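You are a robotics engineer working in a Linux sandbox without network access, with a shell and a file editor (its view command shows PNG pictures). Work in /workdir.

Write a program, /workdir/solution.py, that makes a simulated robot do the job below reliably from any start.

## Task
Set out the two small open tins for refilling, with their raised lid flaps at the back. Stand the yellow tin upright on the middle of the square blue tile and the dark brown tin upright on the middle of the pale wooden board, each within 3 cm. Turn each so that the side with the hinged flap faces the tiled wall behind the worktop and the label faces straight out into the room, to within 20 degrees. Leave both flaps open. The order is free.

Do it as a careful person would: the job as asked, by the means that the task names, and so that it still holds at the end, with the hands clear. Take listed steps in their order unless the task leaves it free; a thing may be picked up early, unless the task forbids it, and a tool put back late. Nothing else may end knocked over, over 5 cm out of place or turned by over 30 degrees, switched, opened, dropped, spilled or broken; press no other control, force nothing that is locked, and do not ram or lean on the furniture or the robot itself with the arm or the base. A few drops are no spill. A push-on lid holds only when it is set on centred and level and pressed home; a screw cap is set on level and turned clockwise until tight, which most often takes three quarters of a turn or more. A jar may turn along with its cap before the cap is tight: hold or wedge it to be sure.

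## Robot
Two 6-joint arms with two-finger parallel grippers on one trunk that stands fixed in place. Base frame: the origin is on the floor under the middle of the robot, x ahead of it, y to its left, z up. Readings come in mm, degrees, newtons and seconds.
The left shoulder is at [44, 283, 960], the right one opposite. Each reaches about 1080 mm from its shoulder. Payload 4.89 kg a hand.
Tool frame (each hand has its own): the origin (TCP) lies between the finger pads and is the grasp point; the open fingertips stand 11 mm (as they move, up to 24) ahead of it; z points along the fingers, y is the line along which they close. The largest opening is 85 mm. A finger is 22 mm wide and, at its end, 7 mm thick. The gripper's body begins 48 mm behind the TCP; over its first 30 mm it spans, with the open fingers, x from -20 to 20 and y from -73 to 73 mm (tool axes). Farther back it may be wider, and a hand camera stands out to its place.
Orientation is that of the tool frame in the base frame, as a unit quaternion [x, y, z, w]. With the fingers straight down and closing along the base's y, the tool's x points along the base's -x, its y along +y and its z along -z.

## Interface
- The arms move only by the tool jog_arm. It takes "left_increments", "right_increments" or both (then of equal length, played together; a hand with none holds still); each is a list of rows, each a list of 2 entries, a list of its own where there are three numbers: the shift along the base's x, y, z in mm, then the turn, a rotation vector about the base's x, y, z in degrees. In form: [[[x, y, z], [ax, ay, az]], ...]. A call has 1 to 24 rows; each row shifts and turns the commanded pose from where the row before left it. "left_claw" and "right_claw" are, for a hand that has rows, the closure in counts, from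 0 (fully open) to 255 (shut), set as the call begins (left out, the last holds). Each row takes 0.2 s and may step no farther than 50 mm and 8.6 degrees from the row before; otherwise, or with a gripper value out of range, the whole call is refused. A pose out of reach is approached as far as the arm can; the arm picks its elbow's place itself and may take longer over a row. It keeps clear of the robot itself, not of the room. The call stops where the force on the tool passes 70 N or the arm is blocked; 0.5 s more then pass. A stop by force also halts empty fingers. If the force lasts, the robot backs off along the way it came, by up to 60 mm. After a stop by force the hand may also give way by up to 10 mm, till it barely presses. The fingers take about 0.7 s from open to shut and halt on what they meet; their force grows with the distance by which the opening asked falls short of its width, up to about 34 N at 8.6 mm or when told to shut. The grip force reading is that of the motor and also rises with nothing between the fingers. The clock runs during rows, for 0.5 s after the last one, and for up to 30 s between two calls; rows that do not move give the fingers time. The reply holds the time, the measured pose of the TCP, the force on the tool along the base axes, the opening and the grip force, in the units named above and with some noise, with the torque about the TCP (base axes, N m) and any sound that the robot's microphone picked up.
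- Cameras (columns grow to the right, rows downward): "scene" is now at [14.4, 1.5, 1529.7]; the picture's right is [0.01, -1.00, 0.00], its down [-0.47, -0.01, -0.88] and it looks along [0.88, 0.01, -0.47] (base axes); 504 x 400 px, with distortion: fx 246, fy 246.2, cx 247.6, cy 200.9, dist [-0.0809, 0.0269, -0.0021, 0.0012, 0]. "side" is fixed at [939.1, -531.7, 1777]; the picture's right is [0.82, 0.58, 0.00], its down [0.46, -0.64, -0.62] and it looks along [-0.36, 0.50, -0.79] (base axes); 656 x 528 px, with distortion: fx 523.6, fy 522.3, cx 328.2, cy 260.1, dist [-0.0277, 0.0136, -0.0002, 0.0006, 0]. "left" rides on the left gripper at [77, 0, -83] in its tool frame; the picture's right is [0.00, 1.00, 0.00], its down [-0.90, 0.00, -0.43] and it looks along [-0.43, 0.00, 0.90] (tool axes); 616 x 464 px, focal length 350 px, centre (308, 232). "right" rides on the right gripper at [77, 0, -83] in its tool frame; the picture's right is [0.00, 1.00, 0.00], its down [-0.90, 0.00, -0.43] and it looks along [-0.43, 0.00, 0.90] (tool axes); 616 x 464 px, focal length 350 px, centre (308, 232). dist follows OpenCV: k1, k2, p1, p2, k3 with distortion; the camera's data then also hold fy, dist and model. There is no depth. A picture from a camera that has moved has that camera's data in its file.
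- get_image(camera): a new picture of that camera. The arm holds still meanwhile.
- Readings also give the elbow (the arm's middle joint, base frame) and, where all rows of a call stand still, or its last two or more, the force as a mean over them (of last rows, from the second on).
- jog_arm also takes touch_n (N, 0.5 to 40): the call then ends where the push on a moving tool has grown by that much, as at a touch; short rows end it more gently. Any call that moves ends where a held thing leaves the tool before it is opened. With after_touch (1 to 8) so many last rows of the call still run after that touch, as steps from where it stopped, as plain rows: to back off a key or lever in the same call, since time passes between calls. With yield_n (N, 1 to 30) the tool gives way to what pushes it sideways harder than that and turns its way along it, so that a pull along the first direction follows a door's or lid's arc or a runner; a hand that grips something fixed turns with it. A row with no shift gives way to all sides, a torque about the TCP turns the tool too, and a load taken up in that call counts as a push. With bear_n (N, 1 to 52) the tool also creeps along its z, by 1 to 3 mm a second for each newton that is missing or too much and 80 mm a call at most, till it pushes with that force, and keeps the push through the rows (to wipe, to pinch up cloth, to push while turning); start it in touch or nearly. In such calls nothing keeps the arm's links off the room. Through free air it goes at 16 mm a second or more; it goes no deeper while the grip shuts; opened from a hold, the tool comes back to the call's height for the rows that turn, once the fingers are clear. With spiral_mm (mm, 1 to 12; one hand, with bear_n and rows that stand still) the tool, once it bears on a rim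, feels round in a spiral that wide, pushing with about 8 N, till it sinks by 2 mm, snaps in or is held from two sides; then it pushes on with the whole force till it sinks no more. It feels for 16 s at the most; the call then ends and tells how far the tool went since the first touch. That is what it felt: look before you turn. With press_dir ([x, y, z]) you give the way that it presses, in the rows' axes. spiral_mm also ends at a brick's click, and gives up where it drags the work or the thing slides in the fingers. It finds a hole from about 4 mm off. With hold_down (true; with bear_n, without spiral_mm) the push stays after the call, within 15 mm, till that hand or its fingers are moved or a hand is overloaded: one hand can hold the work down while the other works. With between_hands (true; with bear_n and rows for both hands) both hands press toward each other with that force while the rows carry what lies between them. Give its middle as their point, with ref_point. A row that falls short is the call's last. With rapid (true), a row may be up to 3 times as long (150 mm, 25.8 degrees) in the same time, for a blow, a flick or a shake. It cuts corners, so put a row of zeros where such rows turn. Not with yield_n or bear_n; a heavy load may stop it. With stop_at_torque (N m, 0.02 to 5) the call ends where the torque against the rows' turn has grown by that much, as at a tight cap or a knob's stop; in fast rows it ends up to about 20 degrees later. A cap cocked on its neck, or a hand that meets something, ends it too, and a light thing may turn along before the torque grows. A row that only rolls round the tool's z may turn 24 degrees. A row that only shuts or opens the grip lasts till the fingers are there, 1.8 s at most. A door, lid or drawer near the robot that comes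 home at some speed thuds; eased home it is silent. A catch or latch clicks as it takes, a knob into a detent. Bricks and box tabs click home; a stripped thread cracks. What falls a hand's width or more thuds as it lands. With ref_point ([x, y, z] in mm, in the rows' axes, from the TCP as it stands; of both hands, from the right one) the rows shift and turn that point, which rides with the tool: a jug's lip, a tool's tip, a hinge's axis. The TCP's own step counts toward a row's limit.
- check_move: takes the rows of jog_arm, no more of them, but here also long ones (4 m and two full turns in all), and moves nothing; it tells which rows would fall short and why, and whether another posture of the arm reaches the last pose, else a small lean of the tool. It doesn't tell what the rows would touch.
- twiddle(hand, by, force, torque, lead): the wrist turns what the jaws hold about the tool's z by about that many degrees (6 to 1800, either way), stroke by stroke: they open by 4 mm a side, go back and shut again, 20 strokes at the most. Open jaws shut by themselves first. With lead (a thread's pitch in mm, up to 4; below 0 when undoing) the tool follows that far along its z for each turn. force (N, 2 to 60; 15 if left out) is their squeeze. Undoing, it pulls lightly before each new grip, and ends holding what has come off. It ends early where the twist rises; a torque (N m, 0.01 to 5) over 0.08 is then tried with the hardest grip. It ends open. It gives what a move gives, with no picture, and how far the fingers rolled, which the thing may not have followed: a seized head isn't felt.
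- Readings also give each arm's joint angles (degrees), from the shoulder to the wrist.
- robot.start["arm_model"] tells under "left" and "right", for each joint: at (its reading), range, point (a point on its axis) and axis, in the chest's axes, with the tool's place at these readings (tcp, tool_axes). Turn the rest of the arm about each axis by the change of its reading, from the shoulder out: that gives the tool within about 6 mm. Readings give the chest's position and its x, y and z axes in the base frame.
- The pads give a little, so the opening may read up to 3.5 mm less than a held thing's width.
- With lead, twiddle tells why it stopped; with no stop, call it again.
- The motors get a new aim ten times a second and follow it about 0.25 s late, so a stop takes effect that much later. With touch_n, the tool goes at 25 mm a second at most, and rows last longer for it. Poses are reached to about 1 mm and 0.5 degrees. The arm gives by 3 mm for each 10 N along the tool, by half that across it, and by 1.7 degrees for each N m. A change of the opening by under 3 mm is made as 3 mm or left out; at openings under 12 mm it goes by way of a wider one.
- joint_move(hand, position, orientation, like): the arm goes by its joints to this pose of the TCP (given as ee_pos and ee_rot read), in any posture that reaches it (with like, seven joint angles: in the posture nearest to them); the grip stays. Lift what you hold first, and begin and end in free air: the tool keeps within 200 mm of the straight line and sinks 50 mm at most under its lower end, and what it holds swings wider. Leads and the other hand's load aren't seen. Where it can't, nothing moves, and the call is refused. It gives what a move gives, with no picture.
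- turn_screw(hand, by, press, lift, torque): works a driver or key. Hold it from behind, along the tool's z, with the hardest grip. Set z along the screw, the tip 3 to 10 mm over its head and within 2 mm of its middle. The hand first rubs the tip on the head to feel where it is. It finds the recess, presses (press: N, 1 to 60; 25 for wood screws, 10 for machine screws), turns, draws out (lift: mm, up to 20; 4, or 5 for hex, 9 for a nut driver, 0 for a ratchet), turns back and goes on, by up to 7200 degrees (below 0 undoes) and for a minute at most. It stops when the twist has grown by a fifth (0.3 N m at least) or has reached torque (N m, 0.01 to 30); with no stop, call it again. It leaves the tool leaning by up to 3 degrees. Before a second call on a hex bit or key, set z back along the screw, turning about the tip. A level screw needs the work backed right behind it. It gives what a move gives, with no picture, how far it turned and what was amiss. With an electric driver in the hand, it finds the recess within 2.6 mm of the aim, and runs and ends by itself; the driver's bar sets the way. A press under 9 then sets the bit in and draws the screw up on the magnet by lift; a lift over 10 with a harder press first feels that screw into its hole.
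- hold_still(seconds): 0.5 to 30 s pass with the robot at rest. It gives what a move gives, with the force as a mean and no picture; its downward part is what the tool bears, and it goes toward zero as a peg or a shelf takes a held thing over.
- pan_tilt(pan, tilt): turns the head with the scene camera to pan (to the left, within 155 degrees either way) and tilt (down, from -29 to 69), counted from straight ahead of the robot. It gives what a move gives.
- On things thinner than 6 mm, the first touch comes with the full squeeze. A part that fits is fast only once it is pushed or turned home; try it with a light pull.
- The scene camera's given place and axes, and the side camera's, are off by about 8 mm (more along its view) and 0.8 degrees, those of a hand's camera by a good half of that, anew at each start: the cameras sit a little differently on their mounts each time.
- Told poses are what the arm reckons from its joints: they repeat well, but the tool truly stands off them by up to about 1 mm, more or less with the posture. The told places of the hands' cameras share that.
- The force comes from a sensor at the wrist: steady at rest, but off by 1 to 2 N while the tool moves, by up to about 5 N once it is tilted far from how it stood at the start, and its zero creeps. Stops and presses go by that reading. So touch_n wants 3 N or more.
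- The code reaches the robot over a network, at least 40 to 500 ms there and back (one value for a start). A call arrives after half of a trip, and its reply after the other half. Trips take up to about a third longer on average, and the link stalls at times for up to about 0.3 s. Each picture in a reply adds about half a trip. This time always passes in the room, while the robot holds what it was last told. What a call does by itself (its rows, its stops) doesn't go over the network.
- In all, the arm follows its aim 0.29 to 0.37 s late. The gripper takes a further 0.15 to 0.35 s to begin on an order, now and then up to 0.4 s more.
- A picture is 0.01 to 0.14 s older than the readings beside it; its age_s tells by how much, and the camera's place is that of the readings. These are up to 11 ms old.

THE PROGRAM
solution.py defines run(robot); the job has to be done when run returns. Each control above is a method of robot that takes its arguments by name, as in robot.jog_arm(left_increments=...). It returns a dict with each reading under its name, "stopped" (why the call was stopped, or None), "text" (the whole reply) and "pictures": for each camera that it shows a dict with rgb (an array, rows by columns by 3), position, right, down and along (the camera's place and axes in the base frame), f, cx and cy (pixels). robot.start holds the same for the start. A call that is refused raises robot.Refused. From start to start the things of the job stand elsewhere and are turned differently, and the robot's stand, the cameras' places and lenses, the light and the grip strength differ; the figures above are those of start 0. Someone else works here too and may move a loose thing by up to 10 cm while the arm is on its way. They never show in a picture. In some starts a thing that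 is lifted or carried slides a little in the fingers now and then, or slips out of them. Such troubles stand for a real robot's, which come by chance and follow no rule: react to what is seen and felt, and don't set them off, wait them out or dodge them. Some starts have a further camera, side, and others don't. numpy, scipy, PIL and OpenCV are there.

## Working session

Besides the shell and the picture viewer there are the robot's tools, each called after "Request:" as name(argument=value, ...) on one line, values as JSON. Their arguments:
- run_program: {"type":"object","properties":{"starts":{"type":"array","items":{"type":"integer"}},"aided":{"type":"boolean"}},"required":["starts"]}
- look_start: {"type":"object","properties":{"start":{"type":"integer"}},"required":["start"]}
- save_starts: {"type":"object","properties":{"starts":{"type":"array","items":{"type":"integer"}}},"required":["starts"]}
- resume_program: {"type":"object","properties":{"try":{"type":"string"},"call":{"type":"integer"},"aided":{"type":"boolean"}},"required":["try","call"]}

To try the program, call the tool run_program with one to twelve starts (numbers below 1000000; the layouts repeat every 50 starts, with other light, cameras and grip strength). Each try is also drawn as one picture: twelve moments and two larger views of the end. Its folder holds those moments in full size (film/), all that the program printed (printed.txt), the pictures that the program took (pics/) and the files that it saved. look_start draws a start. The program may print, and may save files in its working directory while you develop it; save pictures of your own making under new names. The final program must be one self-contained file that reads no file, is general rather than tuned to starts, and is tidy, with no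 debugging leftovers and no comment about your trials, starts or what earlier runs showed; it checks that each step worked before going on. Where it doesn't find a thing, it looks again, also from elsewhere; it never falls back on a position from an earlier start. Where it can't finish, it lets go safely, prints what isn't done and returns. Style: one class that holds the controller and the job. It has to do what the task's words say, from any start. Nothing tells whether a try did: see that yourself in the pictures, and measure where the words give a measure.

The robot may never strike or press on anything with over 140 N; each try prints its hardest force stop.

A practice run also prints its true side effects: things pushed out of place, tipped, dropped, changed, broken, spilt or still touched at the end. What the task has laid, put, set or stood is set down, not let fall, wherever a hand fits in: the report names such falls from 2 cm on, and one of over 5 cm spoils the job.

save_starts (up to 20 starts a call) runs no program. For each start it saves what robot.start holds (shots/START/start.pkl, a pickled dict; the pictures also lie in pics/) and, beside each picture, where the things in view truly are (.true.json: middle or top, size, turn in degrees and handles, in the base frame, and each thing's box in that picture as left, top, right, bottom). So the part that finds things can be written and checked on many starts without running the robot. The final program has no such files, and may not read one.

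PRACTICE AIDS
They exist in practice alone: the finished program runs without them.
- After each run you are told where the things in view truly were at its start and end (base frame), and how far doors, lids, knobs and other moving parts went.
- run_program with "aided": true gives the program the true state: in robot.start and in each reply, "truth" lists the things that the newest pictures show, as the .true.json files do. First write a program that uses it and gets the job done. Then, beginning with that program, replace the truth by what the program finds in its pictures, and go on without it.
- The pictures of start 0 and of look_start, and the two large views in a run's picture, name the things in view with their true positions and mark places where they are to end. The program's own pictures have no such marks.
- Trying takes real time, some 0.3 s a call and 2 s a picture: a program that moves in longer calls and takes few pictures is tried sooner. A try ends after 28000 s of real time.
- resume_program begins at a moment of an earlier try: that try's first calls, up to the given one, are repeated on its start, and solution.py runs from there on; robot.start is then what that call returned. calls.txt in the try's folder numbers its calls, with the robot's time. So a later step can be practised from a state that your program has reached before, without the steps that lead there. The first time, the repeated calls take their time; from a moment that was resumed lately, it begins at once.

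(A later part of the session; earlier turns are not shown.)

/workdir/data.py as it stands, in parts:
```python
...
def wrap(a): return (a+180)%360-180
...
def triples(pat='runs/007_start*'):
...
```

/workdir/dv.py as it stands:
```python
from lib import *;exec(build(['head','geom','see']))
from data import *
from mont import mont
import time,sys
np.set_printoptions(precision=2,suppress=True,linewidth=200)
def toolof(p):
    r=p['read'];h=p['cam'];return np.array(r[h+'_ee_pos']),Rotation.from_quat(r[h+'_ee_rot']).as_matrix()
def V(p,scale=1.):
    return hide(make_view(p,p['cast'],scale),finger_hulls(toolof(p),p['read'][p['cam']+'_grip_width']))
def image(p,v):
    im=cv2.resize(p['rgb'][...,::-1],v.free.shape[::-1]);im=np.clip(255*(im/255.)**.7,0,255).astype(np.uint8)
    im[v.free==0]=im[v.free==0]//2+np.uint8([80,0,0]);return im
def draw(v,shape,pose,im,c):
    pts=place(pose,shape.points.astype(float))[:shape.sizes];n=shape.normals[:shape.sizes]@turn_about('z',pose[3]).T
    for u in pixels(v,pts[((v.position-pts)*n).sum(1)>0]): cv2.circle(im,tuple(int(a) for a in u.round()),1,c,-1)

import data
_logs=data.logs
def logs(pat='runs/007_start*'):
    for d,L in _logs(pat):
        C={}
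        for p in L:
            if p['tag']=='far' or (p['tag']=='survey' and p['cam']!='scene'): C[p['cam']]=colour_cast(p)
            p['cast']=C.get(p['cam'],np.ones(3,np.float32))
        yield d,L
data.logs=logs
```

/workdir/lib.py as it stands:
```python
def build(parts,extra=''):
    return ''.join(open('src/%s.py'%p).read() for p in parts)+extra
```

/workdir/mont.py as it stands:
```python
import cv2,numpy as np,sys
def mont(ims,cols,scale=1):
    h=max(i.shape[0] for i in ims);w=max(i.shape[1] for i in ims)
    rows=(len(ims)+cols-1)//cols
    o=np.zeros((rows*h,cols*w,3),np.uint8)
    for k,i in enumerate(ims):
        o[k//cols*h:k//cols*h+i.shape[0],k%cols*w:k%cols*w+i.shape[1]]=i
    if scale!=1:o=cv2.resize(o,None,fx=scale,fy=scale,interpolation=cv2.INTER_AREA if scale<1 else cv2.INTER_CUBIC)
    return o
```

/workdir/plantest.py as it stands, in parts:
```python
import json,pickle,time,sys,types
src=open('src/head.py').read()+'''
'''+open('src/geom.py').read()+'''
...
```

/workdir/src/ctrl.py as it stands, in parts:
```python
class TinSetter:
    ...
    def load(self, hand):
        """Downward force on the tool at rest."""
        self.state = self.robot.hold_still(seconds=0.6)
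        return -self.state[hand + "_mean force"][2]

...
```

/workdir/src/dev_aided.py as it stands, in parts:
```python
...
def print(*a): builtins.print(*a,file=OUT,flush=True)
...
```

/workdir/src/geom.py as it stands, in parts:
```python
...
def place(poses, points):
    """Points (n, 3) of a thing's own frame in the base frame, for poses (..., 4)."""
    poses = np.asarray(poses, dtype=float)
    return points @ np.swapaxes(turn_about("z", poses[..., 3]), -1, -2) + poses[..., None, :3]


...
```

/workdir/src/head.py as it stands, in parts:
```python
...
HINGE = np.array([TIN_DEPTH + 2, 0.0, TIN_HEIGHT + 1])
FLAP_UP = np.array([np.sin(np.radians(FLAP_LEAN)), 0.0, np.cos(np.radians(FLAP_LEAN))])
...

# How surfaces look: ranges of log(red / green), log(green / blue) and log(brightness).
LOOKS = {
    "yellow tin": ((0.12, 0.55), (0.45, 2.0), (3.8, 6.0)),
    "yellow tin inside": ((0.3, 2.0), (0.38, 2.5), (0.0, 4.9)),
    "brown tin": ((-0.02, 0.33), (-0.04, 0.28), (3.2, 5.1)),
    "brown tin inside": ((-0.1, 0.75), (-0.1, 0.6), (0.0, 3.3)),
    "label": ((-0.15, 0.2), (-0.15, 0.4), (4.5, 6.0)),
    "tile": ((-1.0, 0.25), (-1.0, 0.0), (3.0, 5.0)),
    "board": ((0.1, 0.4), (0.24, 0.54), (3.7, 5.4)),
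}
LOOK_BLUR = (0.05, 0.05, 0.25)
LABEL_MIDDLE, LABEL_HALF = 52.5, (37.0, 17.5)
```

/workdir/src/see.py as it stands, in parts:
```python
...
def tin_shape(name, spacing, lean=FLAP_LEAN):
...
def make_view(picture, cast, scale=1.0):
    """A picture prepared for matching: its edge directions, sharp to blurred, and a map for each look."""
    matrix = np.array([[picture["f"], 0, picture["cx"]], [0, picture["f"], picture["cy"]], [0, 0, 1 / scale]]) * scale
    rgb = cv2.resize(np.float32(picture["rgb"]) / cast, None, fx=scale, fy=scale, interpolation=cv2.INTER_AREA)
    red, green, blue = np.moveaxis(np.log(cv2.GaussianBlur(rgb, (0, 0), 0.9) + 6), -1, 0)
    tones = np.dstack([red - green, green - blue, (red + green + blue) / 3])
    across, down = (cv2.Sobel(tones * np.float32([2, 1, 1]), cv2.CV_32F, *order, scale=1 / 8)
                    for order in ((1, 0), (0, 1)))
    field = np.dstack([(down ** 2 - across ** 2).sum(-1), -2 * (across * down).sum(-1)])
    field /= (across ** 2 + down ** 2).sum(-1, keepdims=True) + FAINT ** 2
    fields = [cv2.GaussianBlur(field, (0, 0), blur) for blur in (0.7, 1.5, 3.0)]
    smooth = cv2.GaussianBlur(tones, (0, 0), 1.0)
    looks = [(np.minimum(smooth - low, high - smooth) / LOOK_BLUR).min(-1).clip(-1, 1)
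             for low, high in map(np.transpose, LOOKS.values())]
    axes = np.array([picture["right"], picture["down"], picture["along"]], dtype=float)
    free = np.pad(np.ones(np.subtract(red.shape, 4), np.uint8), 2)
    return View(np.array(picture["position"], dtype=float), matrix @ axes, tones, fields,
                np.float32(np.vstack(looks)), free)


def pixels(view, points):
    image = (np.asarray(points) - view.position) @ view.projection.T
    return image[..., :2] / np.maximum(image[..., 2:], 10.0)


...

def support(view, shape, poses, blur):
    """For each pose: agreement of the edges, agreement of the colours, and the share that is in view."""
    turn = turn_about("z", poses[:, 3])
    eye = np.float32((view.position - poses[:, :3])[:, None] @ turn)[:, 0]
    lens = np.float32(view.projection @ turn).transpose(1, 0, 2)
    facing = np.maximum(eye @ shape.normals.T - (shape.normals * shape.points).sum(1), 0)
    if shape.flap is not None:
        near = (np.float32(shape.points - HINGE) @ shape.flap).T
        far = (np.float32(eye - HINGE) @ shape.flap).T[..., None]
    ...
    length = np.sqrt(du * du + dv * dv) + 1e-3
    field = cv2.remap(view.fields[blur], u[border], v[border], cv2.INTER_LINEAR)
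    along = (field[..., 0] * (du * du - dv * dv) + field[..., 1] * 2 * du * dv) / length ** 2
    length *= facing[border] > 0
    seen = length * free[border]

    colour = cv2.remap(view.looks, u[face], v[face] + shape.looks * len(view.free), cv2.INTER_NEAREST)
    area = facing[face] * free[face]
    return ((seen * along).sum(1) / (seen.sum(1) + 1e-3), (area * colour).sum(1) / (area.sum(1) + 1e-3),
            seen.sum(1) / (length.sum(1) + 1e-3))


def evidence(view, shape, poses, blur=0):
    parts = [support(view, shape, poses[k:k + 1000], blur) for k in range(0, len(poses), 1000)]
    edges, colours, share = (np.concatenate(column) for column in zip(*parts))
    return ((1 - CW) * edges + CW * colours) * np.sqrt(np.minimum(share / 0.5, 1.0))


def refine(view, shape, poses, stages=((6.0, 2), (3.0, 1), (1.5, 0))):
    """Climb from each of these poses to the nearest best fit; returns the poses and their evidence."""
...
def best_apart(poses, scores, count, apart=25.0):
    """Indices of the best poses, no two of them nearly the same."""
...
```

```bash
cd /workdir && python - <<'E'
s=open('src/head.py').read()
i=s.index('LOOKS = {');j=s.index('LOOK_BLUR')
s=s[:i]+'''LOOKS = {
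    "yellow tin": ((0.1, 0.55), (0.4, 2.0), (3.9, 6.0)),
    "yellow tin inside": ((0.2, 2.0), (0.35, 2.5), (0.0, 5.2)),
    "brown tin": ((-0.03, 0.31), (-0.03, 0.25), (3.2, 5.15)),
    "brown tin inside": ((-0.05, 0.7), (-0.1, 0.55), (0.0, 3.4)),
    "label": ((-0.15, 0.18), (-0.12, 0.3), (4.5, 6.0)),
    "tile": ((-1.0, 0.24), (-1.0, 0.0), (3.3, 5.0)),
    "board": ((0.12, 0.36), (0.23, 0.44), (3.8, 5.2)),
}
'''+s[j:]
open('src/head.py','w').write(s)
E
cat > t7.py <<'E'
exec(open('dv.py').read())
R=[]
for n,cam,P,t in triples():
    name='brown tin' if cam=='left' else 'yellow tin'
    sh=tin_shape(name,22);shc=tin_shape(name,38)
    t0=time.time()
    vs=[V(p) for p in P]
    ys=np.arange(-250,620,14.) if cam=='left' else np.arange(-680,50,14.)
    G=np.array(list(product(np.arange(600,1150,14.),ys,[906],np.arange(-180,180,12.))))
    s=[evidence(v,shc,G,2) for v in vs[:2]];t1=time.time()
    k=np.r_[best_apart(G,s[0]+s[1],24),best_apart(G,s[0],8),best_apart(G,s[1],8)]
    Q=[refine(v,sh,G[k]) for v in vs];t2=time.time()
    good=[(np.hypot(*(q-t[name])[:,:2].T)<25)&(abs(wrap(q[:,3]-t[name][3]))<15) for q,_ in Q]
    F=[np.array(support(v,sh,q,0)).T for v,(q,_) in zip(vs,Q)]
    g=good[0]|good[1];tot=(Q[0][1]+Q[1][1])/2;b=np.argmax(tot*g);j=np.argmax(np.where(g,-1,tot))
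    R.append((n,name,t[name],Q,F,good))
    print(n[4:],name[0],'rank',np.flatnonzero(g)[:1],'true %.2f false %.2f'%(tot[b],tot[j]),(Q[1][0][j]-t[name])[[0,1,3]].round(),*[f[b,:2] for f in F],*[(q[b]-t[name])[[0,1,3]].round().astype(int) for q,_ in Q])
print(len(sh.points),len(shc.points),len(G),t1-t0,t2-t1)
pickle.dump(R,open('v/R.pkl','wb'))
E
python t7.py
```

```text
start8/0 y rank [0] true 0.85 false 0.53 [  -0.   -8. -264.] [0.8 1. ] [0.75 1.  ] [0.79 1.  ] [1 0 1] [ 2 -2  3] [ 0 -2  0]
start8/1 b rank [0] true 0.77 false 0.55 [ 252.  273. -242.] [0.82 0.81] [0.68 0.8 ] [0.62 0.79] [-2  5 -1] [-2  4  0] [-5  2  1]
start8/2 y rank [0] true 0.79 false 0.62 [   7.   -1. -178.] [0.92 0.49] [0.87 0.73] [0.8 0.9] [8 2 0] [ 8 -1  0] [ 7 -6 -1]
start8/3 b rank [0] true 0.77 false 0.63 [ 184.  -15. -190.] [0.75 0.65] [0.84 0.78] [0.79 0.8 ] [ 6  6 -1] [6 4 0] [4 6 0]
start9/0 y rank [0] true 0.87 false 0.59 [-24.  -2. -15.] [0.83 0.97] [0.79 1.  ] [0.69 0.98] [-14  13   0] [-11   6  -1] [-5 12  0]
start9/1 b rank [0] true 0.82 false 0.62 [138. -46. 178.] [0.81 0.78] [0.85 0.8 ] [0.75 0.73] [-2 -9  1] [ 0 -8  1] [ 4 -8 -1]
start9/2 y rank [0] true 0.91 false 0.61 [  -4.    7. -182.] [0.89 1.  ] [0.84 0.97] [0.7  0.99] [-5  8  0] [-4  6  0] [2 6 3]
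start9/3 y rank [0] true 0.88 false 0.69 [  -6.    8. -180.] [0.93 0.99] [0.95 0.57] [0.86 0.86] [-6  7  1] [-3  7  0] [-8  2  1]
start9/4 b rank [0] true 0.71 false 0.50 [177. -45. 173.] [0.7  0.64] [0.78 0.66] [0.62 0.68] [  6 -14   0] [ 8 -7  0] [ 2 -8 -1]
start10/0 y rank [0] true 0.83 false 0.48 [ -6.   4. 273.] [0.74 1.  ] [0.74 1.  ] [0.74 1.  ] [-4  2 -3] [-2 -2  0] [0 0 1]
start10/1 b rank [0] true 0.60 false 0.44 [-10.   5. 268.] [0.6  0.63] [0.59 0.58] [0.46 0.63] [-13  -9   1] [-10  -3   1] [-4 -8 -2]
start10/2 y rank [0] true 0.74 false 0.63 [   5.   -1. -179.] [0.91 0.3 ] [0.93 0.48] [0.87 0.89] [ 5 -1  0] [ 5 -1  1] [ 5 -2  0]
start10/3 y rank [0] true 0.73 false 0.62 [   3.    0. -180.] [0.9  0.36] [0.92 0.45] [0.85 0.87] [ 3 -1  1] [4 0 0] [4 4 1]
start10/4 b rank [0] true 0.70 false 0.54 [153. -21. 168.] [0.74 0.54] [0.78 0.62] [0.7  0.61] [-10  -4   0] [-8 -4  0] [-8  1 -1]
start11/0 y rank [0] true 0.93 false 0.63 [  4.  -4. 180.] [0.95 1.  ] [0.83 1.  ] [0.93 1.  ] [ 3  0 -1] [ 4 -4  0] [ 2 -4 -1]
start11/1 b rank [0] true 0.75 false 0.63 [  -4.   -7. -179.] [0.75 0.81] [0.7 0.8] [0.53 0.71] [-4 -8  0] [-4 -7  1] [ 1 -8 -1]
start11/2 y rank [0] true 0.84 false 0.69 [  10.   -3. -180.] [0.95 0.75] [0.96 0.52] [0.86 0.97] [11 -3  0] [11 -2  0] [ 8 -8 -1]
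start11/3 b rank [0] true 0.75 false 0.51 [ 235. -228.  148.] [0.74 0.63] [0.85 0.71] [0.83 0.74] [ 2 -8  1] [ 4 -6  0] [ 4 -6  1]
start12/0 y rank [0] true 0.88 false 0.50 [  1.  -6. 341.] [0.8 1. ] [0.84 1.  ] [0.73 1.  ] [-7  7 -1] [-6  7 -1] [ 0 10 -3]
start12/1 b rank [0] true 0.73 false 0.57 [ -1.   7. 180.] [0.68 0.88] [0.7  0.75] [0.76 0.89] [-4  7 -2] [-2  7 -1] [-6  4 -1]
start12/2 y rank [0] true 0.79 false 0.66 [  -2.    8. -180.] [0.81 0.96] [0.71 0.73] [0.7 1. ] [ 0 10  0] [ 2 10  0] [ 6  7 -1]
start12/3 b rank [0] true 0.73 false 0.56 [167. -18. 163.] [0.71 0.71] [0.77 0.72] [0.66 0.78] [ 6  2 -1] [6 7 0] [ 1 10 -1]
start13/0 y rank [0] true 0.89 false 0.73 [ -2.  -1. 183.] [0.85 0.97] [0.82 1.  ] [0.76 1.  ] [ 2 -2  0] [-2 -2  1] [-2  2  0]
start13/1 b rank [0] true 0.75 false 0.56 [ 142.   68. -203.] [0.87 0.64] [0.7  0.69] [0.75 0.69] [-2  0  0] [ 2 -2  0] [-1  0  0]
start13/2 y rank [0] true 0.62 false 0.55 [   1.   -2. -182.] [0.78 0.06] [0.68 0.76] [0.7  0.92] [18  6  0] [ 4 -2 -2] [4 2 0]
start13/3 b rank [0] true 0.71 false 0.58 [ 144.   66. -202.] [0.76 0.73] [0.68 0.64] [0.84 0.74] [0 0 1] [ 2 -2  2] [0 0 1]
start13/4 b rank [0] true 0.73 false 0.57 [177. -20. 169.] [0.79 0.64] [0.75 0.68] [0.66 0.7 ] [10 -4  0] [ 8 -2  1] [ 8 -4 -1]
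start14/0 y rank [0] true 0.93 false 0.64 [122. -49. 191.] [0.94 1.  ] [0.84 0.99] [0.92 0.98] [-4  4  0] [-4  2  0] [-2  5  0]
start14/1 b rank [0] true 0.75 false 0.62 [ -6.   1. 178.] [0.79 0.68] [0.79 0.68] [0.79 0.79] [-6  1 -1] [-6  1 -1] [-6 -4 -1]
start14/2 y rank [0] true 0.76 false 0.63 [   1.    4. -180.] [0.91 0.39] [0.89 0.61] [0.8  0.96] [1 3 1] [4 3 1] [6 0 0]
start14/3 b rank [0] true 0.72 false 0.49 [ 192.  -18. -179.] [0.75 0.69] [0.74 0.68] [0.75 0.7 ] [ 2 -4  0] [0 0 0] [0 0 1]
start15/0 y rank [0] true 0.91 false 0.65 [ -10.    2. -179.] [0.95 0.86] [0.92 0.86] [0.86 1.  ] [-12   0   0] [-8  0  0] [-6  6 -1]
start15/1 b rank [0] true 0.73 false 0.65 [ 364.  160. -210.] [0.72 0.62] [0.77 0.77] [0.74 0.66] [6 1 0] [7 1 1] [4 4 1]
start15/2 y rank [0] true 0.88 false 0.65 [  -2.    1. -184.] [0.88 0.99] [0.88 0.74] [0.79 1.  ] [-1  4 -1] [-1  1  0] [ 0  2 -1]
start15/3 b rank [0] true 0.72 false 0.71 [ 246.  497. -138.] [0.67 0.72] [0.75 0.73] [0.66 0.71] [15 -1 -1] [12  2  0] [9 8 1]
start16/0 y rank [0] true 0.86 false 0.65 [  6.  -6. -86.] [0.83 1.  ] [0.73 1.  ] [0.84 1.  ] [0 2 0] [0 0 0] [-2  0  0]
start16/1 b rank [0] true 0.71 false 0.51 [  2.   2. 272.] [0.7  0.81] [0.62 0.8 ] [0.73 0.98] [-1 -9 -2] [-1 -9  2] [ 2 -9  0]
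start16/2 y rank [0] true 0.80 false 0.62 [   6.    0. -182.] [0.87 0.53] [0.94 0.7 ] [0.87 0.98] [ 6 -3  0] [6 0 0] [ 6 -4  0]
start16/3 b rank [1] true 0.51 false 0.47 [ 261. -444.  280.] [0.53 0.61] [0.52 0.4 ] [0.46 0.65] [ 1 -9  0] [ 0 -9  0] [ 1 -3  3]
start16/4 b rank [0] true 0.71 false 0.56 [195. -44. 166.] [0.67 0.76] [0.64 0.86] [0.64 0.85] [ 10 -16   0] [ 6 -8  0] [ 7 -8 -1]
start17/0 y rank [0] true 0.90 false 0.62 [ -3.  -1. 182.] [0.88 0.99] [0.85 0.97] [0.84 1.  ] [-3 -2  0] [-3 -1  1] [-4  2  0]
start17/1 b rank [0] true 0.67 false 0.58 [  -2.    7. -182.] [0.68 0.7 ] [0.62 0.72] [0.6  0.69] [-2  4  0] [-3  7 -1] [-4  4 -1]
start17/2 y rank [0] true 0.66 false 0.58 [  -1.   -4. -181.] [0.79 0.41] [0.76 0.51] [0.73 0.92] [5 1 0] [2 0 0] [ 0  0 -1]
start17/3 b rank [0] true 0.74 false 0.53 [170. -32. 175.] [0.73 0.68] [0.84 0.61] [0.75 0.71] [0 6 0] [4 7 0] [ 3  8 -1]
start18/0 y rank [0] true 0.90 false 0.62 [-12.   5.  15.] [0.91 0.9 ] [0.85 1.  ] [0.76 1.  ] [-4 -2  1] [-4 -1  1] [-3 -1 -2]
start18/1 b rank [0] true 0.79 false 0.60 [  4.   4. 179.] [0.76 0.8 ] [0.81 0.82] [0.74 0.76] [4 4 0] [4 4 0] [1 8 0]
start18/2 y rank [0] true 0.88 false 0.79 [  4.  -2. 182.] [0.89 1.  ] [0.77 0.95] [0.79 0.89] [4 0 0] [ 3 -2  0] [ 2 -5  1]
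start18/3 y rank [0] true 0.76 false 0.60 [   2.   -2. -179.] [0.79 0.82] [0.85 0.46] [0.8  0.75] [ 5 -4  4] [ 4 -2  1] [ 5 -1  1]
start18/4 b rank [0] true 0.77 false 0.63 [ 244.  498. -138.] [0.76 0.72] [0.82 0.74] [0.69 0.72] [12  2 -1] [12  4  0] [12 -3 -1]
start19/0 y rank [0] true 0.89 false 0.72 [  1.   4. 177.] [0.86 1.  ] [0.82 1.  ] [0.91 0.99] [0 4 2] [2 3 0] [2 2 2]
start19/1 b rank [0] true 0.78 false 0.73 [  -1.   -2. -179.] [0.8  0.79] [0.73 0.82] [0.76 0.78] [ 0 -4  2] [ 0 -4  1] [ 1 -4  1]
start19/2 y rank [0] true 0.91 false 0.68 [  4.  -2. -84.] [0.88 1.  ] [0.83 1.  ] [0.83 0.99] [0 6 1] [0 3 1] [-1  4  1]
start19/3 y rank [0] true 0.70 false 0.58 [   7.    4. -180.] [0.9  0.13] [0.86 0.63] [0.86 0.82] [10  8  1] [8 3 1] [8 3 0]
start19/4 b rank [0] true 0.73 false 0.59 [174. -22. 169.] [0.76 0.66] [0.75 0.7 ] [0.73 0.74] [ 8 -6  0] [ 6 -2  0] [ 6 -2  1]
286 131 75600 0.6979615688323975 0.08819842338562012
```

```bash
cd /workdir && cat > t8.py <<'E'
exec(open('dv.py').read())
ims=[]
K=list(LOOKS)
for n,cam,P,t in triples():
    if n[4:] not in('start13/2','start15/3','start16/3','start10/1','start19/1'): continue
    name='brown tin' if cam=='left' else 'yellow tin'
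    p=P[0];v=V(p);H=len(v.free)
    im=image(p,v);q,s=refine(v,tin_shape(name,22),t[name][None]);draw(v,tin_shape(name,10),q[0],im,(0,255,0))
    G=lambda a:cv2.cvtColor(np.clip(a*255,0,255).astype(np.uint8),cv2.COLOR_GRAY2BGR)
    lk=lambda nm:v.looks[K.index(nm)*H:][:H]/2+.5
    f=v.fields[0];mag=np.hypot(f[...,0],f[...,1]);hsv=np.dstack([(np.degrees(np.arctan2(f[...,1],f[...,0]))%360)/2,mag*0+255,mag*255]).astype(np.uint8)
    ims+=[x[60:330,100:] for x in(im,(np.dstack([lk('label'),lk(name),lk(name+' inside')])*255).astype(np.uint8),cv2.cvtColor(hsv,cv2.COLOR_HSV2BGR))]
    c=pixels(v,place(q[0],(HINGE+45*FLAP_UP)[None]))[0].round().astype(int);print(n,v.tones[c[1],c[0]])
cv2.imwrite('v/a.png',mont(ims,3,1.1))
E
python t8.py
```

```text
007_start10/1 [0.17 0.1  4.24]
007_start13/2 [0.24 0.28 5.09]
007_start15/3 [0.08 0.07 4.63]
007_start16/3 [0.21 0.12 4.12]
007_start19/1 [0.2  0.15 3.96]
```

View /workdir/v/a.png

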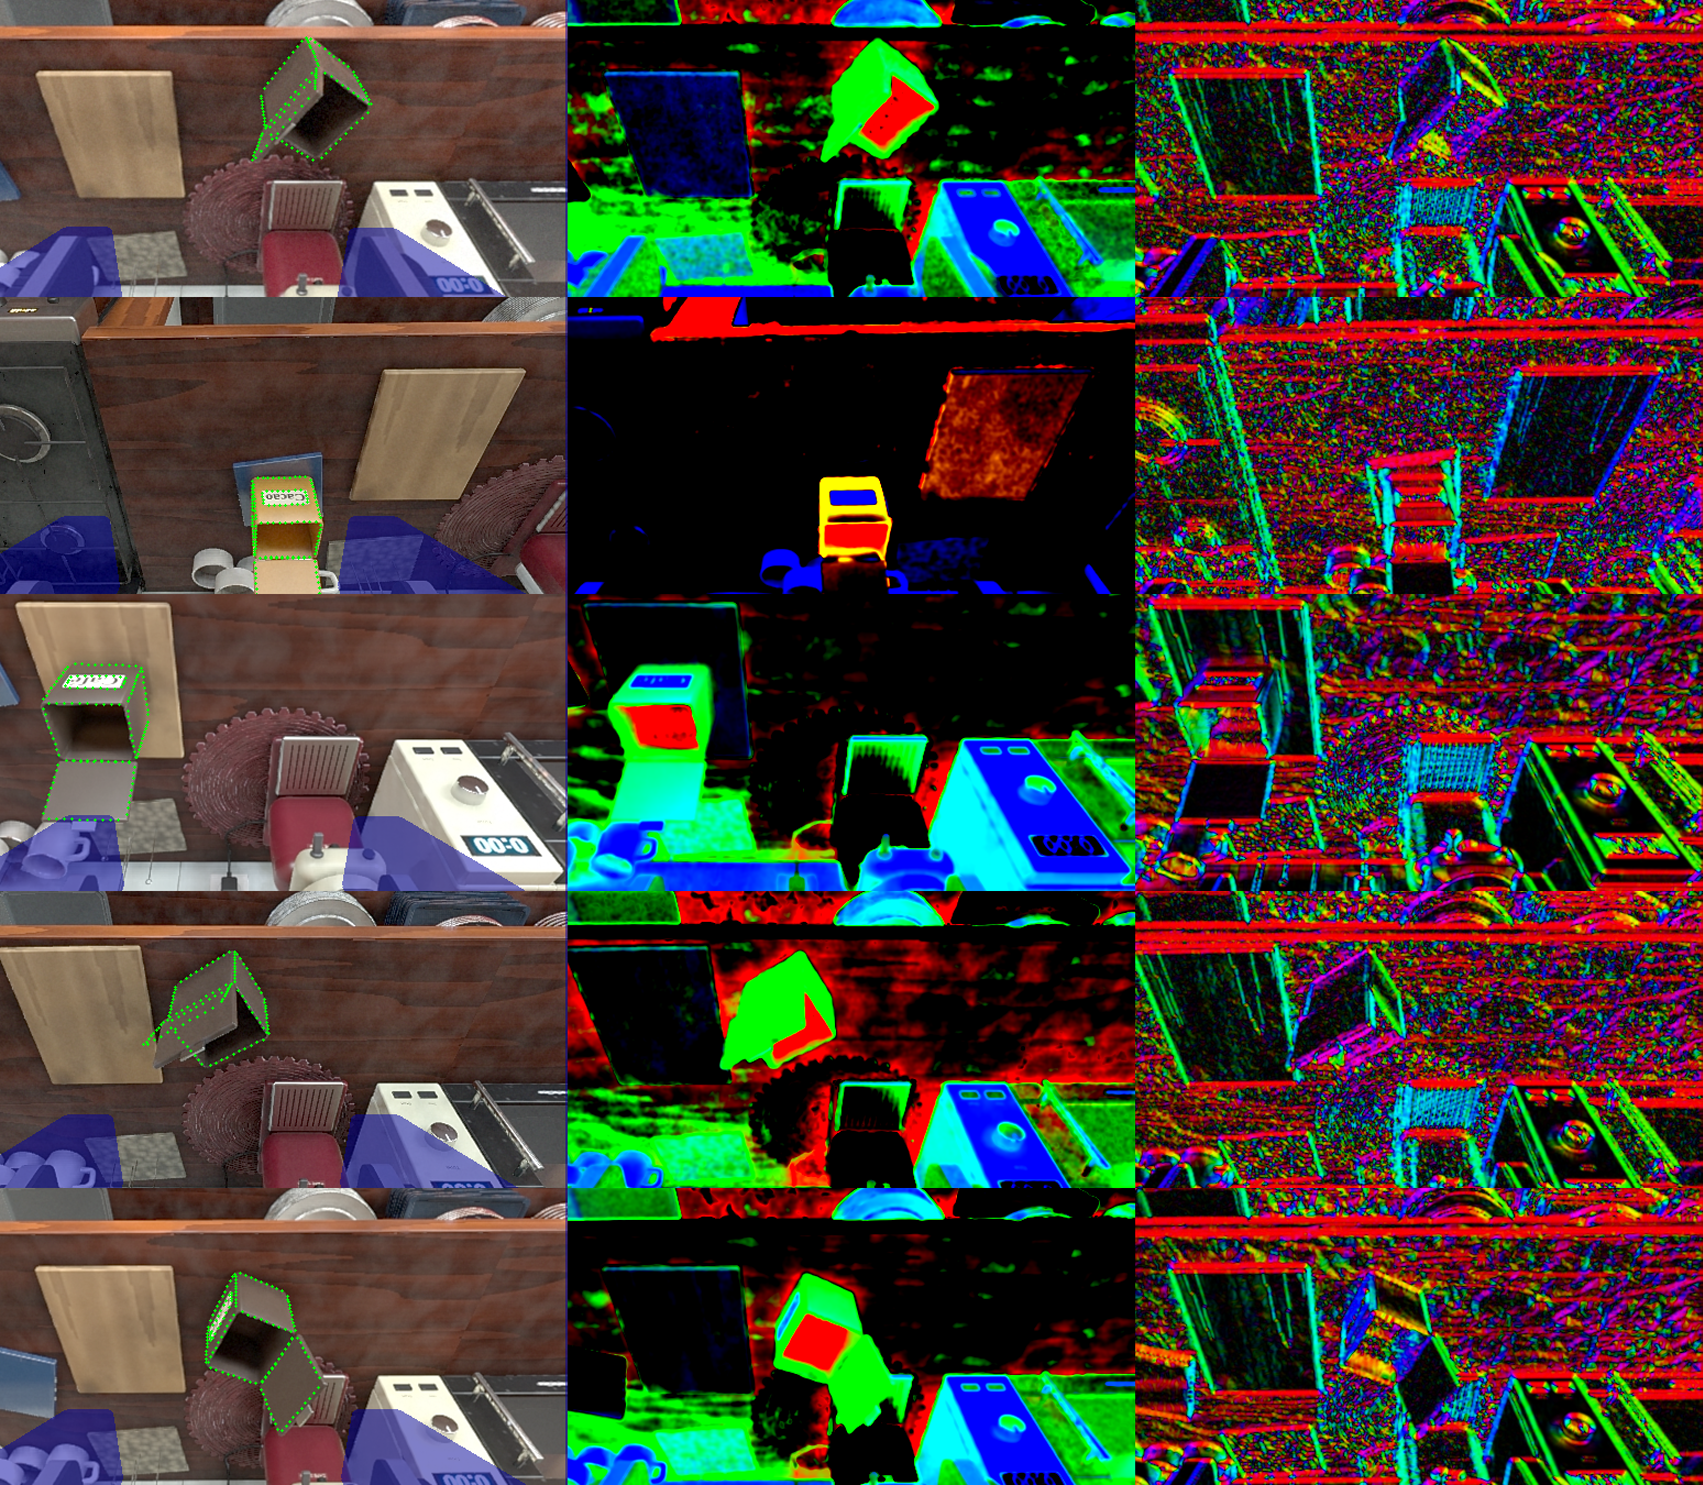

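```bash
cd /workdir && python - <<'E'
s=open('src/head.py').read()
i=s.index('# How surfaces');j=s.index('LOOK_BLUR')
s=s[:i]+'''# How surfaces may look, matt or with a sheen: ranges of log(red / green), log(green / blue), log(brightness).
LOOKS = {
    "yellow tin": [((0.1, 0.55), (0.42, 2.0), (3.9, 6.0)), ((0.08, 0.45), (0.16, 2.0), (4.8, 6.0))],
    "yellow tin inside": [((0.33, 2.0), (0.35, 2.5), (0.0, 4.9))],
    "brown tin": [((0.07, 0.31), (0.02, 0.25), (3.2, 4.8)), ((-0.04, 0.2), (-0.04, 0.13), (4.3, 5.2))],
    "brown tin inside": [((-0.05, 0.7), (-0.1, 0.55), (0.0, 3.4))],
    "label": [((-0.15, 0.18), (-0.12, 0.3), (4.5, 6.0))],
    "tile": [((-1.0, 0.24), (-1.0, 0.0), (3.3, 5.0))],
    "board": [((0.12, 0.36), (0.23, 0.44), (3.8, 5.2))],
}
'''+s[j:]
open('src/head.py','w').write(s)
s=open('src/see.py').read()
s=s.replace('''    looks = [(np.minimum(smooth - low, high - smooth) / LOOK_BLUR).min(-1).clip(-1, 1)
             for low, high in map(np.transpose, LOOKS.values())]
''','''    looks = [np.max([(np.minimum(smooth - low, high - smooth) / LOOK_BLUR).min(-1)
                     for low, high in map(np.transpose, ranges)], axis=0).clip(-1, 1) for ranges in LOOKS.values()]
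''')
open('src/see.py','w').write(s)
E
cat > t7.py <<'E'
exec(open('dv.py').read())
import inspect
src=open('src/see.py').read();src=src[src.index('def support'):src.index('def evidence')].replace('def support','def feats')
src=src[:src.index('    return ((seen')]+'''    dist=np.linalg.norm(eye-[0,0,100],axis=1);f=np.linalg.norm(np.cross(view.projection[0],view.projection[2]))
    dep=(poses[:,:3]+[0,0,100]-view.position)@view.projection[2]
    seen=seen*(dep/f/1000)[:,None];area=area/dist[:,None]/2e4
    K=list(LOOKS);lab=shape.looks==K.index('label');ins=np.array(['inside' in K[int(k)] for k in shape.looks]);pa=~lab&~ins
    f0=view.fields[0];rough=cv2.remap(cv2.GaussianBlur(np.hypot(f0[...,0],f0[...,1]),(0,0),1.5),u[face],v[face],cv2.INTER_NEAREST)
    return np.stack([(seen*along).sum(1),seen.sum(1)]+sum([[(area*colour*m).sum(1),(area*m).sum(1)] for m in(pa,ins,lab)],[])+[(area*rough*pa).sum(1),(length*free[border]).sum(1)/(length.sum(1)+1e-3)],1)
'''
exec(src)
R=[]
for n,cam,P,t in triples():
    name='brown tin' if cam=='left' else 'yellow tin'
    lean=0 if n[4:] in('start16/3','start16/4') else 15
    sh=tin_shape(name,22,lean);shc=tin_shape(name,38)
    vs=[V(p) for p in P]
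    ys=np.arange(-250,620,14.) if cam=='left' else np.arange(-680,50,14.)
    G=np.array(list(product(np.arange(600,1150,14.),ys,[906],np.arange(-180,180,12.))))
    s=[evidence(v,shc,G,2) for v in vs]
    k=np.r_[best_apart(G,s[0]+s[1],24),best_apart(G,s[0]+s[2],24),best_apart(G,s[2]+s[1],24)];k=np.unique(k)
    Q=[refine(v,sh,G[k]) for v in vs]
    good=[(np.hypot(*(q-t[name])[:,:2].T)<28)&(abs(wrap(q[:,3]-t[name][3]))<22) for q,_ in Q]
    F=[feats(v,sh,q,0) for v,(q,_) in zip(vs,Q)]
    R.append((n,name,t[name],Q,np.array(F),np.array(good)))
pickle.dump(R,open('v/R.pkl','wb'))
E
python t7.py
cat > t9.py <<'E'
import pickle,numpy as np
np.set_printoptions(precision=2,suppress=True,linewidth=200)
R=pickle.load(open('v/R.pkl','rb'))
def ev(fn,label):
    out=''
    for views in((0,1),(0,2),(0,1,2)):
        m=[];T=[];Fa=[]
        for n,name,t,Q,F,good in R:
            s=(fn(*np.moveaxis(F,-1,0))*np.sqrt(np.minimum(F[...,-1]/.5,1)))[list(views)].mean(0);g=good[list(views)].any(0)
            m.append(s[g].max()-s[~g].max());T.append(s[g].max());Fa.append(s[~g].max())
        out+=' | m%s T%.2f F%.2f'%(np.percentile(m,[0,10,50]),min(T),max(Fa))
    print('%-22s'%label,out,R[np.argmin(m)][0][4:])
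e=1e-4
for cw in(.2,.35,.5): ev(lambda E,L,p,P,i,I,l,La,r,sh:(1-cw)*E/(L+e)+cw*(p+i+l)/(P+I+La+e),'mean cw%.2f'%cw)
for a in(.25,.5,1): ev(lambda E,L,p,P,i,I,l,La,r,sh:.65*E/(L+e)+.35*(p+i+l)/(P+I+La+e)**(1-a),'area^%.2f'%a)
for a in(.25,.5,1): ev(lambda E,L,p,P,i,I,l,La,r,sh:.65*E/(L+e)*(L/1.2)**a+.35*(p+i+l)/(P+I+La+e)**(1-a),'both^%.2f'%a)
for w in(.3,.6,1): ev(lambda E,L,p,P,i,I,l,La,r,sh:.65*E/(L+e)+.35*(p+i+l)/(P+I+La+e)**.5-w*(r/(P+e)-.25),'area.5 rough%.1f'%w)
for w in(2,3): ev(lambda E,L,p,P,i,I,l,La,r,sh:.65*E/(L+e)+.35*(p+i+w*l)/(P+I+w*La+e)**.5,'area.5 lab%.1f'%w)
for w in(0,.5,2): ev(lambda E,L,p,P,i,I,l,La,r,sh:.65*E/(L+e)+.35*(p+w*i+l)/(P+w*I+La+e)**.5,'area.5 ins%.1f'%w)
print(np.percentile([F[0][good[0]][0] for n,name,t,Q,F,good in R],[0,50,100],axis=0))
E
python t9.py
```

```text
mean cw0.20             | m[0.04 0.13 0.23] T0.60 F0.79 | m[0.04 0.11 0.22] T0.55 F0.80 | m[0.08 0.14 0.23] T0.56 F0.75 start13/0
mean cw0.35             | m[0.05 0.13 0.23] T0.60 F0.80 | m[0.04 0.13 0.23] T0.56 F0.81 | m[0.1  0.16 0.24] T0.57 F0.76 start13/0
mean cw0.50             | m[0.04 0.11 0.2 ] T0.60 F0.80 | m[-0.03  0.09  0.2 ] T0.58 F0.83 | m[0.07 0.11 0.2 ] T0.58 F0.76 start13/3
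area^0.25               | m[0.05 0.12 0.22] T0.52 F0.69 | m[0.05 0.11 0.22] T0.48 F0.70 | m[0.09 0.14 0.23] T0.49 F0.66 start13/0
area^0.50               | m[0.05 0.11 0.2 ] T0.47 F0.63 | m[0.05 0.1  0.19] T0.43 F0.63 | m[0.08 0.12 0.22] T0.44 F0.60 start13/0
area^1.00               | m[0.03 0.08 0.17] T0.42 F0.56 | m[0.01 0.08 0.16] T0.38 F0.56 | m[0.05 0.1  0.18] T0.39 F0.53 start10/1
both^0.25               | m[0.21 0.44 0.91] T1.85 F2.44 | m[0.02 0.43 0.83] T1.64 F2.46 | m[0.23 0.46 0.93] T1.70 F2.31 start10/1
both^0.50               | m[0.3  1.93 4.41] T7.72 F10.24 | m[-0.47  1.49  4.08] T6.66 F10.36 | m[0.49 1.83 4.47] T6.92 F9.51 start10/1
both^1.00               | m[-33.72  16.22 114.7 ] T150.29 F234.52 | m[-39.44   9.33 116.61] T125.59 F217.97 | m[-21.57  11.25 113.47] T130.85 F201.08 start18/0
area.5 rough0.3         | m[0.1  0.16 0.26] T0.44 F0.58 | m[0.09 0.15 0.25] T0.41 F0.58 | m[0.12 0.17 0.26] T0.42 F0.55 start10/1
area.5 rough0.6         | m[0.13 0.18 0.29] T0.40 F0.54 | m[0.11 0.17 0.26] T0.39 F0.52 | m[0.13 0.2  0.3 ] T0.39 F0.51 start10/1
area.5 rough1.0         | m[0.11 0.19 0.3 ] T0.35 F0.58 | m[0.05 0.17 0.28] T0.36 F0.57 | m[0.08 0.21 0.32] T0.36 F0.48 start10/1
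area.5 lab2.0           | m[0.05 0.11 0.21] T0.47 F0.63 | m[0.05 0.1  0.2 ] T0.43 F0.63 | m[0.08 0.12 0.22] T0.44 F0.60 start13/0
area.5 lab3.0           | m[0.05 0.11 0.21] T0.47 F0.63 | m[0.05 0.11 0.2 ] T0.43 F0.63 | m[0.08 0.12 0.23] T0.44 F0.60 start13/0
area.5 ins0.0           | m[0.05 0.12 0.21] T0.49 F0.58 | m[0.06 0.11 0.2 ] T0.45 F0.59 | m[0.09 0.13 0.22] T0.46 F0.55 start13/0
area.5 ins0.5           | m[0.05 0.11 0.2 ] T0.48 F0.61 | m[0.05 0.11 0.19] T0.44 F0.61 | m[0.08 0.13 0.22] T0.45 F0.58 start13/0
area.5 ins2.0           | m[0.04 0.1  0.2 ] T0.47 F0.66 | m[0.04 0.1  0.2 ] T0.42 F0.66 | m[0.07 0.11 0.21] T0.44 F0.63 start13/0
[[100.71 401.36   0.03   0.08  -0.01   0.02  -0.02   0.     0.03   0.86]
 [466.2  746.79   0.09   0.13   0.04   0.08   0.     0.01   0.04   1.  ]
 [696.63 985.38   0.17   0.18   0.09   0.1    0.02   0.02   0.07   1.  ]]
```

```bash
cd /workdir && python - <<'E'
s=open('t9.py').read()
s=s[:s.index('for cw in')]+'''
def mk(cw=.35,a=0,b=0,w=.5,wi=1,wl=1):
    def fn(E,L,p,P,i,I,l,La,r,sh):
        A=P+wi*I+wl*La+e
        return (1-cw)*E/(L+e)*(L/750)**b+cw*(p+wi*i+wl*l)/A*(A/.22)**a-w*(r/(P+e)-.3)
    return fn
for kw in [{},dict(w=.3),dict(w=.8),dict(a=.25),dict(a=.5),dict(b=.25),dict(a=.25,b=.25),dict(a=.5,b=.5),dict(a=.25,b=.25,cw=.25),dict(a=.25,b=.25,cw=.45),dict(a=.25,b=.25,wi=0),dict(a=.25,b=.25,wi=.5),dict(a=.25,b=.25,wl=3),dict(a=.25,b=.25,w=.8),dict(a=.25,b=.25,wi=0,wl=2,cw=.3)]: ev(mk(**kw),str(kw).replace("'",'').replace(' ','')[1:-1].ljust(34))
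'''
open('t9.py','w').write(s)
E
python t9.py
```

```text
                                    | m[0.14 0.18 0.29] T0.56 F0.74 | m[0.1  0.15 0.29] T0.56 F0.74 | m[0.17 0.2  0.3 ] T0.56 F0.71 start13/0
w:0.3                               | m[0.11 0.17 0.27] T0.58 F0.77 | m[0.09 0.15 0.28] T0.56 F0.77 | m[0.14 0.19 0.28] T0.56 F0.73 start13/0
w:0.8                               | m[0.13 0.19 0.3 ] T0.54 F0.71 | m[0.11 0.16 0.3 ] T0.55 F0.75 | m[0.18 0.22 0.33] T0.55 F0.69 start13/3
a:0.25                              | m[0.15 0.21 0.31] T0.55 F0.73 | m[0.14 0.19 0.32] T0.54 F0.72 | m[0.18 0.23 0.33] T0.54 F0.69 start13/0
a:0.5                               | m[0.15 0.22 0.34] T0.53 F0.71 | m[0.16 0.21 0.34] T0.52 F0.71 | m[0.19 0.25 0.36] T0.52 F0.68 start10/1
b:0.25                              | m[0.14 0.19 0.28] T0.52 F0.69 | m[0.11 0.17 0.29] T0.51 F0.69 | m[0.18 0.21 0.29] T0.51 F0.65 start13/3
a:0.25,b:0.25                       | m[0.14 0.22 0.32] T0.50 F0.67 | m[0.15 0.2  0.32] T0.49 F0.67 | m[0.18 0.24 0.33] T0.49 F0.63 start10/1
a:0.5,b:0.5                         | m[0.12 0.23 0.33] T0.45 F0.60 | m[0.15 0.22 0.34] T0.44 F0.61 | m[0.16 0.25 0.35] T0.44 F0.57 start10/1
a:0.25,b:0.25,cw:0.25               | m[0.15 0.21 0.34] T0.50 F0.66 | m[0.16 0.2  0.33] T0.48 F0.66 | m[0.17 0.24 0.35] T0.48 F0.62 start10/1
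a:0.25,b:0.25,cw:0.45               | m[0.13 0.2  0.3 ] T0.51 F0.67 | m[0.1  0.18 0.3 ] T0.50 F0.70 | m[0.17 0.21 0.31] T0.50 F0.65 start13/3
a:0.25,b:0.25,wi:0                  | m[0.18 0.24 0.32] T0.57 F0.65 | m[0.16 0.23 0.33] T0.57 F0.66 | m[0.19 0.26 0.34] T0.57 F0.64 start10/1
a:0.25,b:0.25,wi:0.5                | m[0.15 0.23 0.32] T0.53 F0.64 | m[0.18 0.21 0.32] T0.52 F0.66 | m[0.18 0.25 0.34] T0.52 F0.63 start10/1
a:0.25,b:0.25,wl:3                  | m[0.14 0.22 0.34] T0.50 F0.67 | m[0.17 0.21 0.33] T0.49 F0.67 | m[0.18 0.24 0.34] T0.49 F0.63 start10/1
a:0.25,b:0.25,w:0.8                 | m[0.14 0.23 0.34] T0.48 F0.64 | m[0.16 0.21 0.34] T0.49 F0.69 | m[0.19 0.25 0.35] T0.48 F0.63 start10/1
a:0.25,b:0.25,wi:0,wl:2,cw:0.3      | m[0.17 0.24 0.33] T0.56 F0.64 | m[0.16 0.23 0.32] T0.55 F0.64 | m[0.18 0.26 0.35] T0.55 F0.62 start10/1
```

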